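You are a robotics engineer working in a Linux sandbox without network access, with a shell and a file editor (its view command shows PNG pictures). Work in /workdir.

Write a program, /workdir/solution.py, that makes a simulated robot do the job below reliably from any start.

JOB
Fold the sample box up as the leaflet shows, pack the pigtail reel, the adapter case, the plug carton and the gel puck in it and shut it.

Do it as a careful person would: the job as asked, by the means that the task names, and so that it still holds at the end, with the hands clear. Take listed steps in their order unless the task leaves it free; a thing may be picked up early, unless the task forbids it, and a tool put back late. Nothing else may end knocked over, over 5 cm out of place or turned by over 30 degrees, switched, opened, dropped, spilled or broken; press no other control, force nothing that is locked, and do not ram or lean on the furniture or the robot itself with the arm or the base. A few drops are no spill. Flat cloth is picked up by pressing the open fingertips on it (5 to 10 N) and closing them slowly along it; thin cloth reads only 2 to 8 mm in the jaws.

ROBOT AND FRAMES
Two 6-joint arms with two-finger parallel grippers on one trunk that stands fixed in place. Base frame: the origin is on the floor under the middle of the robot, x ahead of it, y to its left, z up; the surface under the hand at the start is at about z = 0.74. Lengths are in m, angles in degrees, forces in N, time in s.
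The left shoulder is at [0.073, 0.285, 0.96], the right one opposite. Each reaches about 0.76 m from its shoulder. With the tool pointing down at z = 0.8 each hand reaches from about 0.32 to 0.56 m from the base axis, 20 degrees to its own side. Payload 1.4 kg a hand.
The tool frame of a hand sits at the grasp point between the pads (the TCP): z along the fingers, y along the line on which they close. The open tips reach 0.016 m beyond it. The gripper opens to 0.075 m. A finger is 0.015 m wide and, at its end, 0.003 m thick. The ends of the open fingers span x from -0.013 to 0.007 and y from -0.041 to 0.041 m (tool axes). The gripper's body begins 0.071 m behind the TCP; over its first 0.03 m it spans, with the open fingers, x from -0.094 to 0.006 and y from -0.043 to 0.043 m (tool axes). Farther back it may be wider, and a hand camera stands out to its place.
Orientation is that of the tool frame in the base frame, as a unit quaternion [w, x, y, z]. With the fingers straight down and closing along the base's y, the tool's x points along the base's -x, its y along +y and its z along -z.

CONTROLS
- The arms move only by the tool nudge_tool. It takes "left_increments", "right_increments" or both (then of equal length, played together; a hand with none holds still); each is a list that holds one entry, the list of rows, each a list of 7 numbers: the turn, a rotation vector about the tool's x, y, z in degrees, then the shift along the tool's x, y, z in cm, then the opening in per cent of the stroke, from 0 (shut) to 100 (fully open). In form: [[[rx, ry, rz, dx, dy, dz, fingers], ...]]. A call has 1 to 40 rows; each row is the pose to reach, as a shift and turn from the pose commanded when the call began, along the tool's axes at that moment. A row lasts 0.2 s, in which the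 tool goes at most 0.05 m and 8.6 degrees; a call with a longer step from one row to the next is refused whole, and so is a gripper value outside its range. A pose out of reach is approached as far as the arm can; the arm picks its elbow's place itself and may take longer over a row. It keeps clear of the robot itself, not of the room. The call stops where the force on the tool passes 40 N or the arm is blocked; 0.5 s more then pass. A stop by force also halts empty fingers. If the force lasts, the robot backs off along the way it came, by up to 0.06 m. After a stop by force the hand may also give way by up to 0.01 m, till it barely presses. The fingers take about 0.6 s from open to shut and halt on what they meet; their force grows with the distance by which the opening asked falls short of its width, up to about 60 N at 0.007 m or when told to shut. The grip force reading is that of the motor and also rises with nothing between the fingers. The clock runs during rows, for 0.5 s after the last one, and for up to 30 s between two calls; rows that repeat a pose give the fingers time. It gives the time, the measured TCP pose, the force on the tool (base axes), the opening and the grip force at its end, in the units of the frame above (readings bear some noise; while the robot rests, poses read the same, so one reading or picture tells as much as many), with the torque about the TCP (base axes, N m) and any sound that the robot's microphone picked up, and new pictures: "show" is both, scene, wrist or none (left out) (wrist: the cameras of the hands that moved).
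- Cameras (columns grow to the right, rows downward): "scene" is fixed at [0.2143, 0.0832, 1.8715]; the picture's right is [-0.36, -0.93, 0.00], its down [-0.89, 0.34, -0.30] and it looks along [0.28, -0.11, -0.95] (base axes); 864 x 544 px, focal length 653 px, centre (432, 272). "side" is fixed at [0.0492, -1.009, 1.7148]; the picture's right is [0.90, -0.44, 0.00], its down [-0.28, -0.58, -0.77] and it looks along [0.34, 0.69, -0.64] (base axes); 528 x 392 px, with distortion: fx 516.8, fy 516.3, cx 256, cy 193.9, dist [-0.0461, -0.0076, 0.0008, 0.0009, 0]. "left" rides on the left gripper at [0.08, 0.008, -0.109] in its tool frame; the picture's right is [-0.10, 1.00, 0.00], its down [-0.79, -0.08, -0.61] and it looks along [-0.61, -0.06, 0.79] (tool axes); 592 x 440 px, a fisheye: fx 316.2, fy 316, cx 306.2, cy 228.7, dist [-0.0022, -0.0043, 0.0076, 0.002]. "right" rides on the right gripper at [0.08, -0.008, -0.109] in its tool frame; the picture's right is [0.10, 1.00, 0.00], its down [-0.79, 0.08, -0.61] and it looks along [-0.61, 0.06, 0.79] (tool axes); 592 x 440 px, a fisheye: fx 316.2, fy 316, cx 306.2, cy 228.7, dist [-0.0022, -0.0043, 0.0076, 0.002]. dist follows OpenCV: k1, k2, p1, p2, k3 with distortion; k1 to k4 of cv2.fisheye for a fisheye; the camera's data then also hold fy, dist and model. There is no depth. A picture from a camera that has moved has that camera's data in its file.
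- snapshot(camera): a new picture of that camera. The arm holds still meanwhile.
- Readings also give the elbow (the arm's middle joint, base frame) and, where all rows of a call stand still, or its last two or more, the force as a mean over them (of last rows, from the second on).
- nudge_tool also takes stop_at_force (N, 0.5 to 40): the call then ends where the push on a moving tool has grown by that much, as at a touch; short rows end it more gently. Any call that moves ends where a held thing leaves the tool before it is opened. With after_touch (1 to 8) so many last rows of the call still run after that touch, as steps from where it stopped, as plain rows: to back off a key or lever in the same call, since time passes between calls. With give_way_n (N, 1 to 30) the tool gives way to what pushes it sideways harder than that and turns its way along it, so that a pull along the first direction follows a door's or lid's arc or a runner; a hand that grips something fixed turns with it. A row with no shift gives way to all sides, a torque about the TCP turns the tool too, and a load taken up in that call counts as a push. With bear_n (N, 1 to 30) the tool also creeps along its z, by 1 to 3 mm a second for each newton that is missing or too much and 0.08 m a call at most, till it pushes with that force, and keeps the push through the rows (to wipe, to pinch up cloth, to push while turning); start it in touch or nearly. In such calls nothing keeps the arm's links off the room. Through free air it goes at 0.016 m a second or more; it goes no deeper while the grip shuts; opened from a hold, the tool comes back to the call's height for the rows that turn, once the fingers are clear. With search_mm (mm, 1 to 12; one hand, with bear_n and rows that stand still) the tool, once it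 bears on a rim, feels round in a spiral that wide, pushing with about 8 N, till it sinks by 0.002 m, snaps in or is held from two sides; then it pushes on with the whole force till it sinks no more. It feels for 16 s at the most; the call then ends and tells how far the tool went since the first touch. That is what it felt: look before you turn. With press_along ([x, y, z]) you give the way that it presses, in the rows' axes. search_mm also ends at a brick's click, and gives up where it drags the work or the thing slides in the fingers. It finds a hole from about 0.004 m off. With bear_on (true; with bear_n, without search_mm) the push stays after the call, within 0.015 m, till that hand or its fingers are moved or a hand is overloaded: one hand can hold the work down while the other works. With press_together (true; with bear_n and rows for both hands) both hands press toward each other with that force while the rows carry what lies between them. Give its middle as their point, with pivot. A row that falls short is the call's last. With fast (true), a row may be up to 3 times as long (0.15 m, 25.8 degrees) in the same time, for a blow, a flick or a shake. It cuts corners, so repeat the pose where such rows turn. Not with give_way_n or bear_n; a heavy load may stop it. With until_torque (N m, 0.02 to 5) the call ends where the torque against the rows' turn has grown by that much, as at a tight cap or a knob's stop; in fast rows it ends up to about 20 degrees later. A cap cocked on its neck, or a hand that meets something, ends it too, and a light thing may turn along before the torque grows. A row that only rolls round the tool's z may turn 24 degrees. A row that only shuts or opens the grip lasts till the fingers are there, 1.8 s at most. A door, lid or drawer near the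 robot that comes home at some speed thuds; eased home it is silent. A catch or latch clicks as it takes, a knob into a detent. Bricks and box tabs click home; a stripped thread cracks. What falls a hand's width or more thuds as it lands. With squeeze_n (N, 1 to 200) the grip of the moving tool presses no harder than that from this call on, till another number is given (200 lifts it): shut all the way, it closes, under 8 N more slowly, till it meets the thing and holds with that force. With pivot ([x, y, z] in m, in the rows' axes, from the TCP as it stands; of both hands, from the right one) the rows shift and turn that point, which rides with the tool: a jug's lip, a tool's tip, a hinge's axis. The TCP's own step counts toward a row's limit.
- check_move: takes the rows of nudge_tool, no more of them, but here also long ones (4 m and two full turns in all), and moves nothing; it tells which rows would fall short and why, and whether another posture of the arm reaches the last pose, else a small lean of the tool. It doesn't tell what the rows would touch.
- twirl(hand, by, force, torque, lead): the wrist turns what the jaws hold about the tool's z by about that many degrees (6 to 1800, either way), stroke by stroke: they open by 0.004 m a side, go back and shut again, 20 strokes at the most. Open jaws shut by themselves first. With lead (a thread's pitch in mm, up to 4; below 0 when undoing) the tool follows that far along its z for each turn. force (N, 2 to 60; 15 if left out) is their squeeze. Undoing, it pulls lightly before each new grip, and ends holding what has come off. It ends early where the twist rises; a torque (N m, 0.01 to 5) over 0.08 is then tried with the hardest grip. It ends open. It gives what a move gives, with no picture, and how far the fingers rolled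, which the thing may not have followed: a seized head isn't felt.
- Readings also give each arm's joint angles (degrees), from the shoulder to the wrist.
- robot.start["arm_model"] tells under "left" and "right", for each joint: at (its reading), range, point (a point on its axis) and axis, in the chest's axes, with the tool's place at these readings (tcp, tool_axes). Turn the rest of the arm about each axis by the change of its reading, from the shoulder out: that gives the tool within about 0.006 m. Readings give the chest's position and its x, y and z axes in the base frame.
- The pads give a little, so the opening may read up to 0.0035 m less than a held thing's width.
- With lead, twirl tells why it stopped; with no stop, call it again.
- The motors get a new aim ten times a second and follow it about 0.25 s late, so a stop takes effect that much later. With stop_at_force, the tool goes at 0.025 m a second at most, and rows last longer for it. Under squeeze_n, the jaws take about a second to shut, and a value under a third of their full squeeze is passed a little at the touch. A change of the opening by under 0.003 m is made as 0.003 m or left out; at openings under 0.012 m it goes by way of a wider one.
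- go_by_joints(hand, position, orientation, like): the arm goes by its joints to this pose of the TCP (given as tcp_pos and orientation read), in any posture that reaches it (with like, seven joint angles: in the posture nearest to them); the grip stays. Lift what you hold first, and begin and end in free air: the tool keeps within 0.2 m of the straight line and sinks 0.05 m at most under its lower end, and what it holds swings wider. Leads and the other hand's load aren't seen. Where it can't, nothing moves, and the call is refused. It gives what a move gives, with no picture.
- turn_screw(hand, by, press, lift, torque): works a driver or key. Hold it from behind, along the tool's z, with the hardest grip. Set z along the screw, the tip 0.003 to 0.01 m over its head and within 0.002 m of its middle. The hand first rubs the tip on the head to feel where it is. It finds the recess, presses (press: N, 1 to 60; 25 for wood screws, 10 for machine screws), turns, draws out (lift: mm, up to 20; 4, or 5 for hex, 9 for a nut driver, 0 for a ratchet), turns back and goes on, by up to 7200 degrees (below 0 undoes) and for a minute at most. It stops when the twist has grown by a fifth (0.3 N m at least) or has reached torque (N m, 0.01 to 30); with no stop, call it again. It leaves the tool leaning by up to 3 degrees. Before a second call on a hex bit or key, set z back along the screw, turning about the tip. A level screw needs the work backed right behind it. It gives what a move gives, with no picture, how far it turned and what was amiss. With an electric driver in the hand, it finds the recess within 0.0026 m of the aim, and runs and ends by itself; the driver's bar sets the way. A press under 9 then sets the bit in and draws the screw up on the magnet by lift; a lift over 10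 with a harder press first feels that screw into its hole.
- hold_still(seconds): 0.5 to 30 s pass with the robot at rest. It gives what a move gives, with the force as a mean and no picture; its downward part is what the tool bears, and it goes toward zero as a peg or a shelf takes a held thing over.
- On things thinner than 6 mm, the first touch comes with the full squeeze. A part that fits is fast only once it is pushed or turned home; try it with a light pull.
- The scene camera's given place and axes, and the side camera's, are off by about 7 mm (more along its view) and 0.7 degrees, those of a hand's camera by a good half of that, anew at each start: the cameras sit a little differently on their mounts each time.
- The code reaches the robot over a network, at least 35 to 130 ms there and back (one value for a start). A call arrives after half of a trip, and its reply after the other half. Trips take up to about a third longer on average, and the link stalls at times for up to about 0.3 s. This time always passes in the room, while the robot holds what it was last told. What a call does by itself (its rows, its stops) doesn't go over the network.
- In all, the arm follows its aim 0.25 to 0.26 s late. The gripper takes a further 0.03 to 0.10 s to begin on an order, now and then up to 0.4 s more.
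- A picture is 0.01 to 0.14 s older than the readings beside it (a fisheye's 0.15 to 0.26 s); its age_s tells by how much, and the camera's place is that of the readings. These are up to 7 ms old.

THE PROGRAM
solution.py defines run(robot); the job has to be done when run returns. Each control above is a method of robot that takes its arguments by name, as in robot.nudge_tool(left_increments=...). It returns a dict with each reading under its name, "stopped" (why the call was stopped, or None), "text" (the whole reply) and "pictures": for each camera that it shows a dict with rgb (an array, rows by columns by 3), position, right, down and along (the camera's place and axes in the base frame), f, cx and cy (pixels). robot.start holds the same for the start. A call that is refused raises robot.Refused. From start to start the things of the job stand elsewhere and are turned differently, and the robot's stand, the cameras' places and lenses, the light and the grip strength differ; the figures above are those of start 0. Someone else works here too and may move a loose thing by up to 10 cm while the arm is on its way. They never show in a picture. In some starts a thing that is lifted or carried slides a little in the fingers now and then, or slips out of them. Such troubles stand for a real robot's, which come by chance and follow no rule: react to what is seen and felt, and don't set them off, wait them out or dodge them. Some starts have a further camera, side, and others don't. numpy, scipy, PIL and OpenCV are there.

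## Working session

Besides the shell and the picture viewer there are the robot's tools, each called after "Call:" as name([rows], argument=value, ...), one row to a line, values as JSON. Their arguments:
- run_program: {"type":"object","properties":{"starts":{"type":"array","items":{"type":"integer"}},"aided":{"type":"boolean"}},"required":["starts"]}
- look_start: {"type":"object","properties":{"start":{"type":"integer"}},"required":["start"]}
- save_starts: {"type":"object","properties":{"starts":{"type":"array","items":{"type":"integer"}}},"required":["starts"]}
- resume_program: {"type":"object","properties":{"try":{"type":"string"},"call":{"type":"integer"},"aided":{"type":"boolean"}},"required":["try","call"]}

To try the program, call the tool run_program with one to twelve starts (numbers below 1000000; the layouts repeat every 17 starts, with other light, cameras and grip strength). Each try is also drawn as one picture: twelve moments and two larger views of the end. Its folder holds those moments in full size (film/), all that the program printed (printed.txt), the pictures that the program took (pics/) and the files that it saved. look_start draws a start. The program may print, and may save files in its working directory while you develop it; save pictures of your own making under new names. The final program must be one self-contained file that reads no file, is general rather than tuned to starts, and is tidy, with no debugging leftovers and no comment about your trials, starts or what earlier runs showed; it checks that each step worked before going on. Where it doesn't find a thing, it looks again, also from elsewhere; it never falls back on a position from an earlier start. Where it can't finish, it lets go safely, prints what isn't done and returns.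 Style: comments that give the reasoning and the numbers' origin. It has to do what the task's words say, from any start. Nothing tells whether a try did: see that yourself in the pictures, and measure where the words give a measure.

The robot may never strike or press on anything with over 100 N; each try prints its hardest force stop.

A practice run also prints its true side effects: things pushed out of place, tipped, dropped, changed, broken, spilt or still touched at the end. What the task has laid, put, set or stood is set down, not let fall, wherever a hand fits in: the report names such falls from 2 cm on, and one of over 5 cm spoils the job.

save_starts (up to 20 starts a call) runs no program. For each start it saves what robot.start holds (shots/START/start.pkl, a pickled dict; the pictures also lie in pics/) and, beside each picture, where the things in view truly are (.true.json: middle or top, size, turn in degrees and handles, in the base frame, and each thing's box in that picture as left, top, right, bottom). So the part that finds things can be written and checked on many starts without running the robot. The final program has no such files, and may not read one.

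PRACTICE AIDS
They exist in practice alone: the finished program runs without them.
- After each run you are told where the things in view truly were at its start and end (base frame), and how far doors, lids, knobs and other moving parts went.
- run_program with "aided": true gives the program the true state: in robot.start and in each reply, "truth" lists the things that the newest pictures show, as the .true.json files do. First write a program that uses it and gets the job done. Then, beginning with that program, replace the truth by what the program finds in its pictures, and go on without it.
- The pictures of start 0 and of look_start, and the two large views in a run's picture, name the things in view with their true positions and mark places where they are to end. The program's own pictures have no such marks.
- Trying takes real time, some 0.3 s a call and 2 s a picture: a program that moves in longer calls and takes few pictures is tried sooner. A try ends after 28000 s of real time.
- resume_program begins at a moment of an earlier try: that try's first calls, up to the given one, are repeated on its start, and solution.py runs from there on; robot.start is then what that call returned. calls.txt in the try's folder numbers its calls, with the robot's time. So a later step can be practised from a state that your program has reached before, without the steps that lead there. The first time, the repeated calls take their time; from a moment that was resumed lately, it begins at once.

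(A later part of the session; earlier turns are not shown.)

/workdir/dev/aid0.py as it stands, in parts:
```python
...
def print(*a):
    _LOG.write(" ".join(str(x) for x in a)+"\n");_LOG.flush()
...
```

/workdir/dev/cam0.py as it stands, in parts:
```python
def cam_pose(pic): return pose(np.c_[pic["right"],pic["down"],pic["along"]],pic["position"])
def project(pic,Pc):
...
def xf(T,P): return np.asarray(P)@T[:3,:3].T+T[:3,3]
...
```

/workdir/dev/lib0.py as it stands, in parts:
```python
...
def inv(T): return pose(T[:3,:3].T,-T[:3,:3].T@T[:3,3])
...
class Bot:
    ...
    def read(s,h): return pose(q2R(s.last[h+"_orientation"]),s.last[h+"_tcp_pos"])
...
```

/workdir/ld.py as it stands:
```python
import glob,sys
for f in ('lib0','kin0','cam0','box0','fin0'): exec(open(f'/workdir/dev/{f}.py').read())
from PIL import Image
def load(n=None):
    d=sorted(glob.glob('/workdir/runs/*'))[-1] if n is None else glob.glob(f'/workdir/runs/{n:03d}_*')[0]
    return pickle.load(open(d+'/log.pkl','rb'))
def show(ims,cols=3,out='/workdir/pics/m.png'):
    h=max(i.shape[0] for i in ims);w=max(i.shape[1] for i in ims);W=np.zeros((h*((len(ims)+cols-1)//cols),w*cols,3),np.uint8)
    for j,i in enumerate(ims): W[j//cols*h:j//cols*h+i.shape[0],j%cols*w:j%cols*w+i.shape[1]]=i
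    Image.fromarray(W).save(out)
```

View /workdir/pics/m.png

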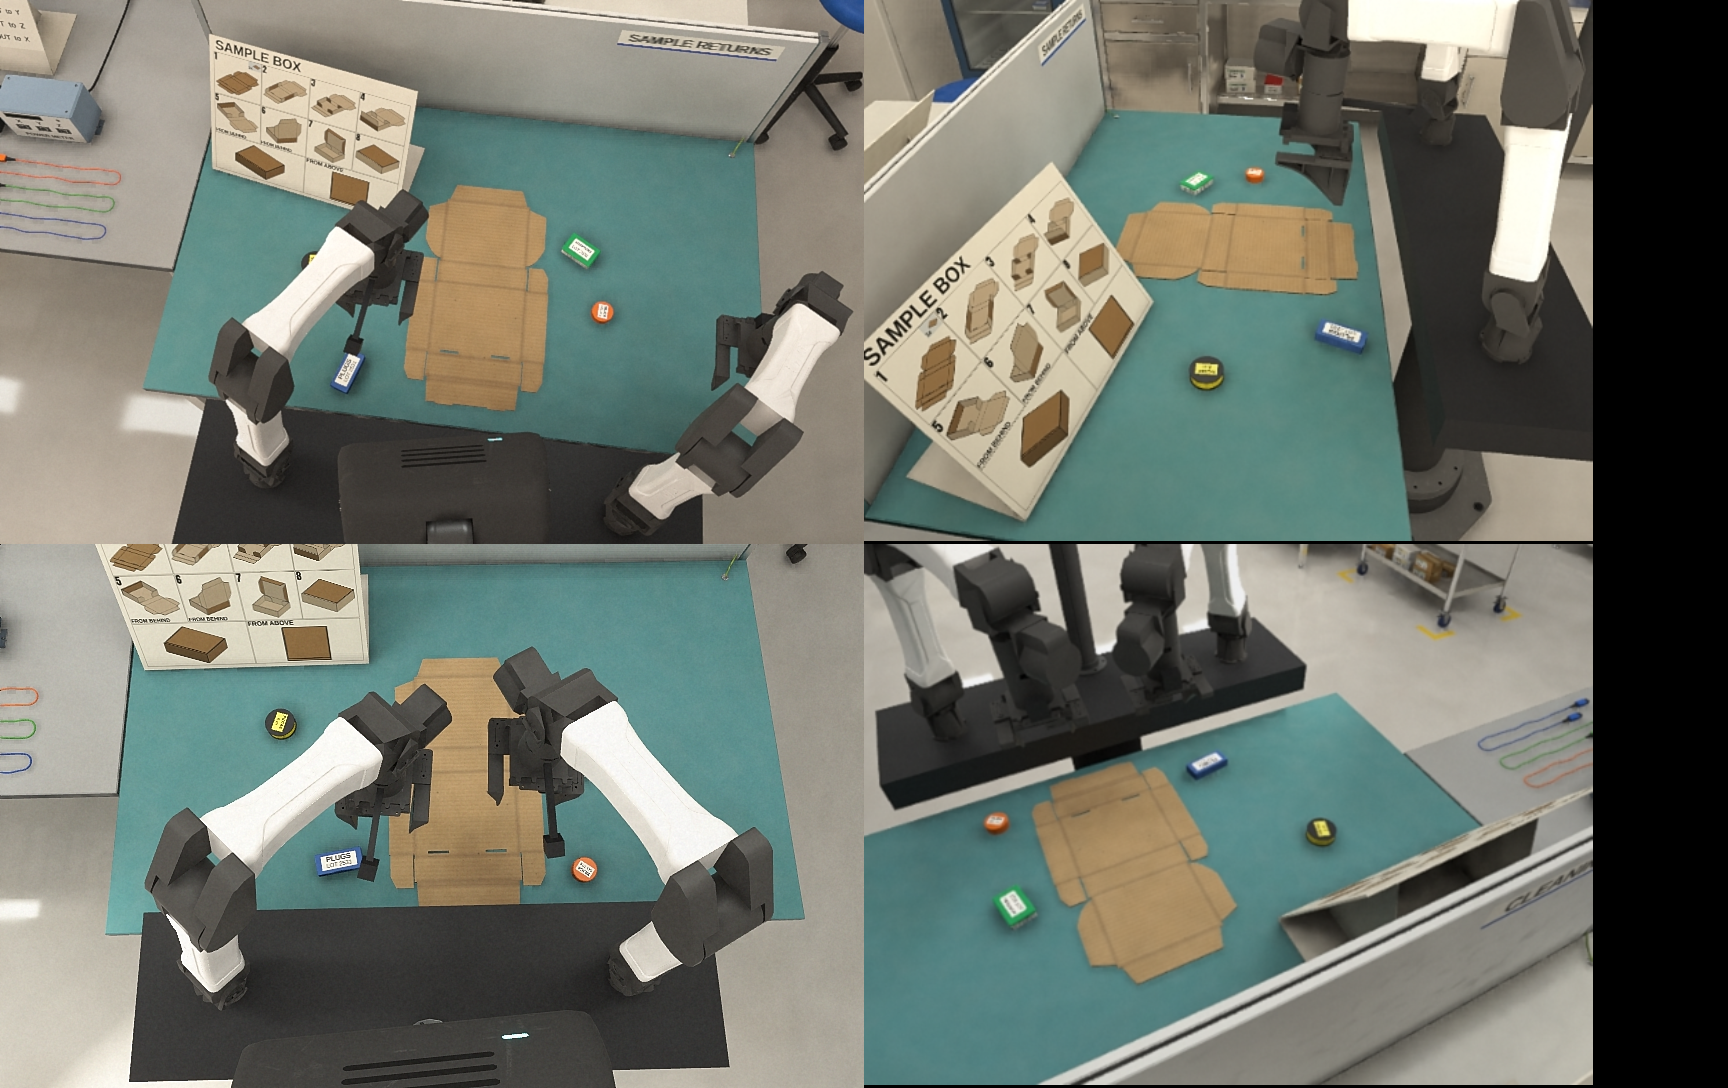

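```bash
cd /workdir; python3 - <<'E'
exec(open('/workdir/ld.py').read())
from scipy.optimize import least_squares
def tri(s,obs):
    st=pickle.load(open(f'shots/{s}/start.pkl','rb'))['pictures']
    r=least_squares(lambda p:np.concatenate([project(st[c],xf(inv(cam_pose(st[c])),p))-uv for c,uv in obs]),[.2,0,.85]);print(r.x,np.round(r.fun,1))
tri(8,[('scene',(205,402)),('side',((1448-864)/1.38,447/1.38))])
tri(13,[('scene',(143,369)),('side',((1306-864)/1.38,(664-544)/1.38))])
def onz(s,c,uv,z):
    st=pickle.load(open(f'shots/{s}/start.pkl','rb'))['pictures']
    r=least_squares(lambda p:project(st[c],xf(inv(cam_pose(st[c])),[*p,z]))-uv,[.2,0]);print(r.x)
onz(13,'scene',(107,390),.74);onz(13,'scene',(803,374),.74);onz(13,'scene',(745,14),.74);onz(8,'scene',(146,388),.74);onz(8,'scene',(755,143),.74)
st=pickle.load(open(f'shots/13/start.pkl','rb'))['pictures']['side']
for z in (.8,.82,.84,.86,.88,.9): print(z,project(st,xf(inv(cam_pose(st)),[.15,.39,z]))*1.38+[864,544])
E
```

```text
[0.1574 0.4475 0.8479] [-0.7  0.9 -0.9 -0.4]
[0.1618 0.4313 0.8584] [ 0.5  0.2  1.  -0.4]
[0.1403 0.5431]
[ 0.1389 -0.6394]
[ 0.8409 -0.6401]
[0.1907 0.6021]
[ 0.8979 -0.584 ]
0.8 [1285.7702  687.8893]
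0.82 [1286.5813  680.2594]
0.84 [1287.4105  672.4505]
0.86 [1288.2583  664.4566]
0.88 [1289.1253  656.2718]
0.9 [1290.0121  647.8898]
```

```bash
cd /workdir; cat > t12.py <<'E'
exec(open('ld.py').read())
import json
rows=[]
for s in (0,2,3,5,6,9,10,14,16):
    st=pickle.load(open(f'shots/{s}/start.pkl','rb'))['pictures'];row=[]
    for n in ('pigtail reel','plug carton','adapter case','gel puck'):
        for cs in (('scene',),('left','right')):
            im=np.zeros((100,100,3),np.uint8)
            for c in cs:
                for t in json.load(open(f'shots/{s}/pics/000_{c}.true.json'))['things']:
                    if t['name']==n:
                        if s==0 and c=='scene': print(t)
                        l,tp,r,b=t['box'] if 'box' in t else t['pixels'];cx,cy=(l+r)/2,(tp+b)/2;w=int(max(r-l,b-tp)*1.5)
                        im=cv2.resize(cv2.getRectSubPix(st[c]['rgb'],(w,w),(cx,cy)),(100,100),interpolation=cv2.INTER_CUBIC)
            row.append(im)
    rows+=row
show(rows,16)
E
python3 t12.py
```

```text
{'name': 'pigtail reel', 'centre': [0.546, 0.096, 0.75], 'size': [0.054, 0.054, 0.02], 'yaw': 29.0, 'tilt': 0, 'foot_top_z': [0.74, 0.76], 'box': [344, 278, 375, 309]}
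{'name': 'plug carton', 'centre': [0.378, 0.171, 0.749], 'size': [0.08, 0.036, 0.019], 'yaw': 158.0, 'tilt': 0, 'foot_top_z': [0.74, 0.759], 'box': [337, 373, 362, 422]}
{'name': 'adapter case', 'centre': [0.531, -0.444, 0.75], 'size': [0.068, 0.046, 0.02], 'yaw': -168.0, 'tilt': 0, 'foot_top_z': [0.74, 0.76]}Traceback (most recent call last):
  File "/workdir/t12.py", line 13, in <module>
    l,tp,r,b=t['box'] if 'box' in t else t['pixels'];cx,cy=(l+r)/2,(tp+b)/2;w=int(max(r-l,b-tp)*1.5)
                                         ~^^^^^^^^^^
KeyError: 'pixels'
```

View /workdir/pics/m.png

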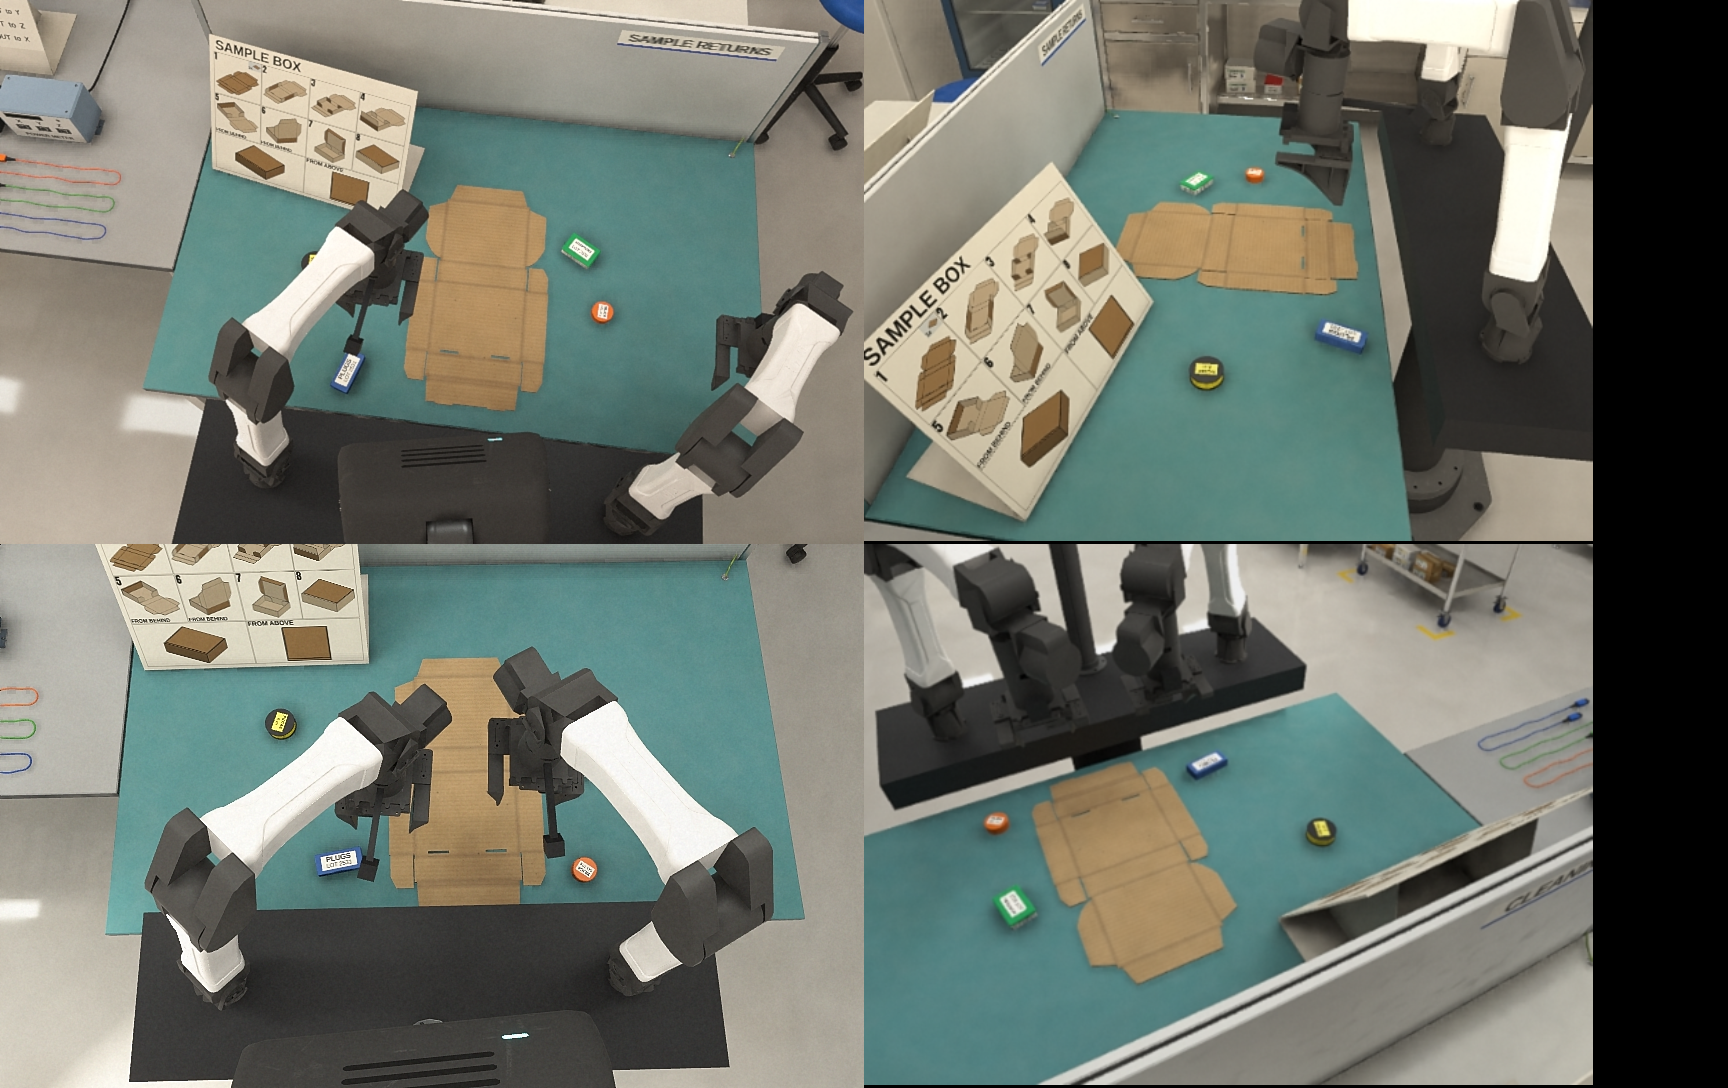

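```bash
cd /workdir; sed -i "s/if t\['name'\]==n:/if t['name']==n and 'box' in t:/; s/if s==0 and c=='scene': print(t)/pass/" t12.py; python3 t12.py && echo ok
```

```text
ok
```

View /workdir/pics/m.png

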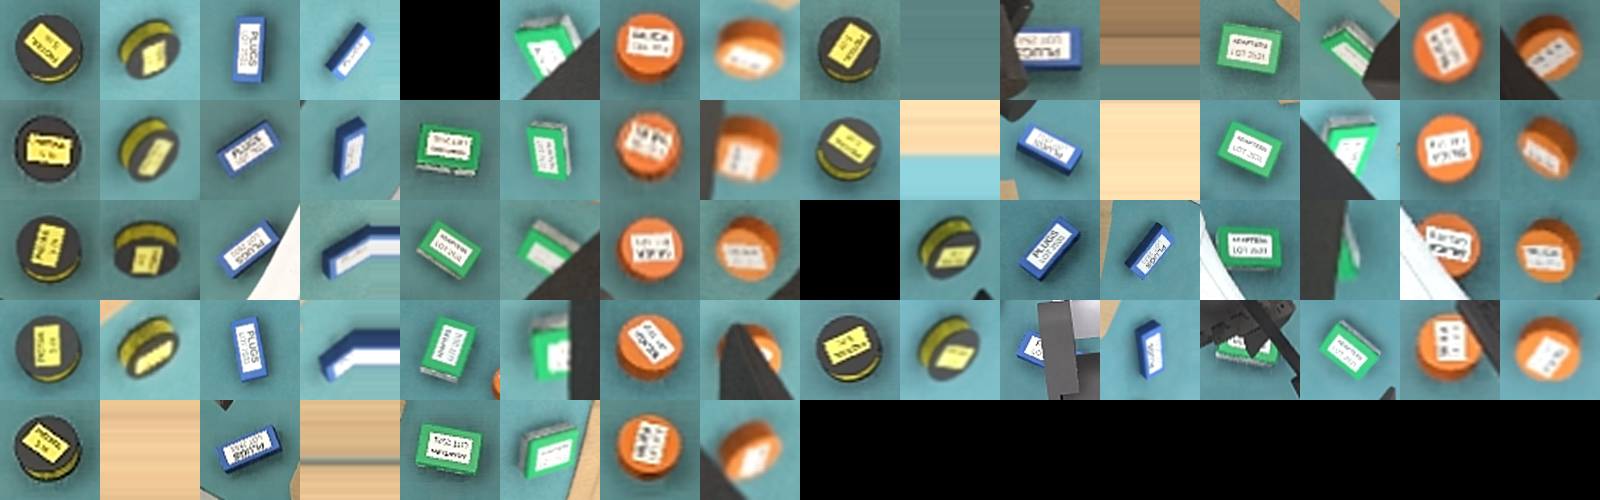

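```bash
cd /workdir; cat > t13.py <<'E'
exec(open('ld.py').read())
import json
def chroma(rgb):
    l=np.log(rgb.astype(np.float32)+12);return np.dstack([l[...,0]-l[...,1],l[...,2]-l[...,1],l.mean(2)])
def matcol(c):
    m=(c[...,0]<-.12)&(abs(c[...,1])<.2);h,xe,ye=np.histogram2d(c[m][:,0],c[m][:,1],[np.arange(-.9,0,.03),np.arange(-.3,.3,.03)])
    i,j=np.unravel_index(cv2.blur(h,(3,3)).argmax(),h.shape);m=(abs(c[...,0]-xe[i]-.015)<.08)&(abs(c[...,1]-ye[j]-.015)<.06);return np.median(c[m],0)
W=np.full((2,600,600,3),255,np.uint8);cols={'pigtail reel':(0,0,0),'plug carton':(0,0,255),'adapter case':(0,160,0),'gel puck':(255,100,0),'sample box inside':(200,0,200)};M=[]
for s in range(17):
    st=pickle.load(open(f'shots/{s}/start.pkl','rb'))['pictures']
    for cam in ('scene','left','right'):
        c=chroma(st[cam]['rgb']);m=matcol(c);M.append(m)
        for t in json.load(open(f'shots/{s}/pics/000_{cam}.true.json'))['things']:
            if t['name'] in cols and 'box' in t:
                l,tp,r,b=[max(0,v) for v in t['box']];p=(c[tp:b,l:r]-m).reshape(-1,3)
                if len(p): p=p[np.random.randint(0,len(p),500)]
                for q in p: W[int(cam!='scene'),int(np.clip(300-q[1]*200,0,599)),int(np.clip(200+q[0]*200,0,599))]=cols[t['name']]
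W[:,::100]=180;W[:,:,::100]=180
print(np.min(M,0),np.max(M,0));show(list(W),2)
E
python3 t13.py
```

```text
[-0.4353 -0.0628  4.7587] [-0.273   0.0824  5.1836]
```

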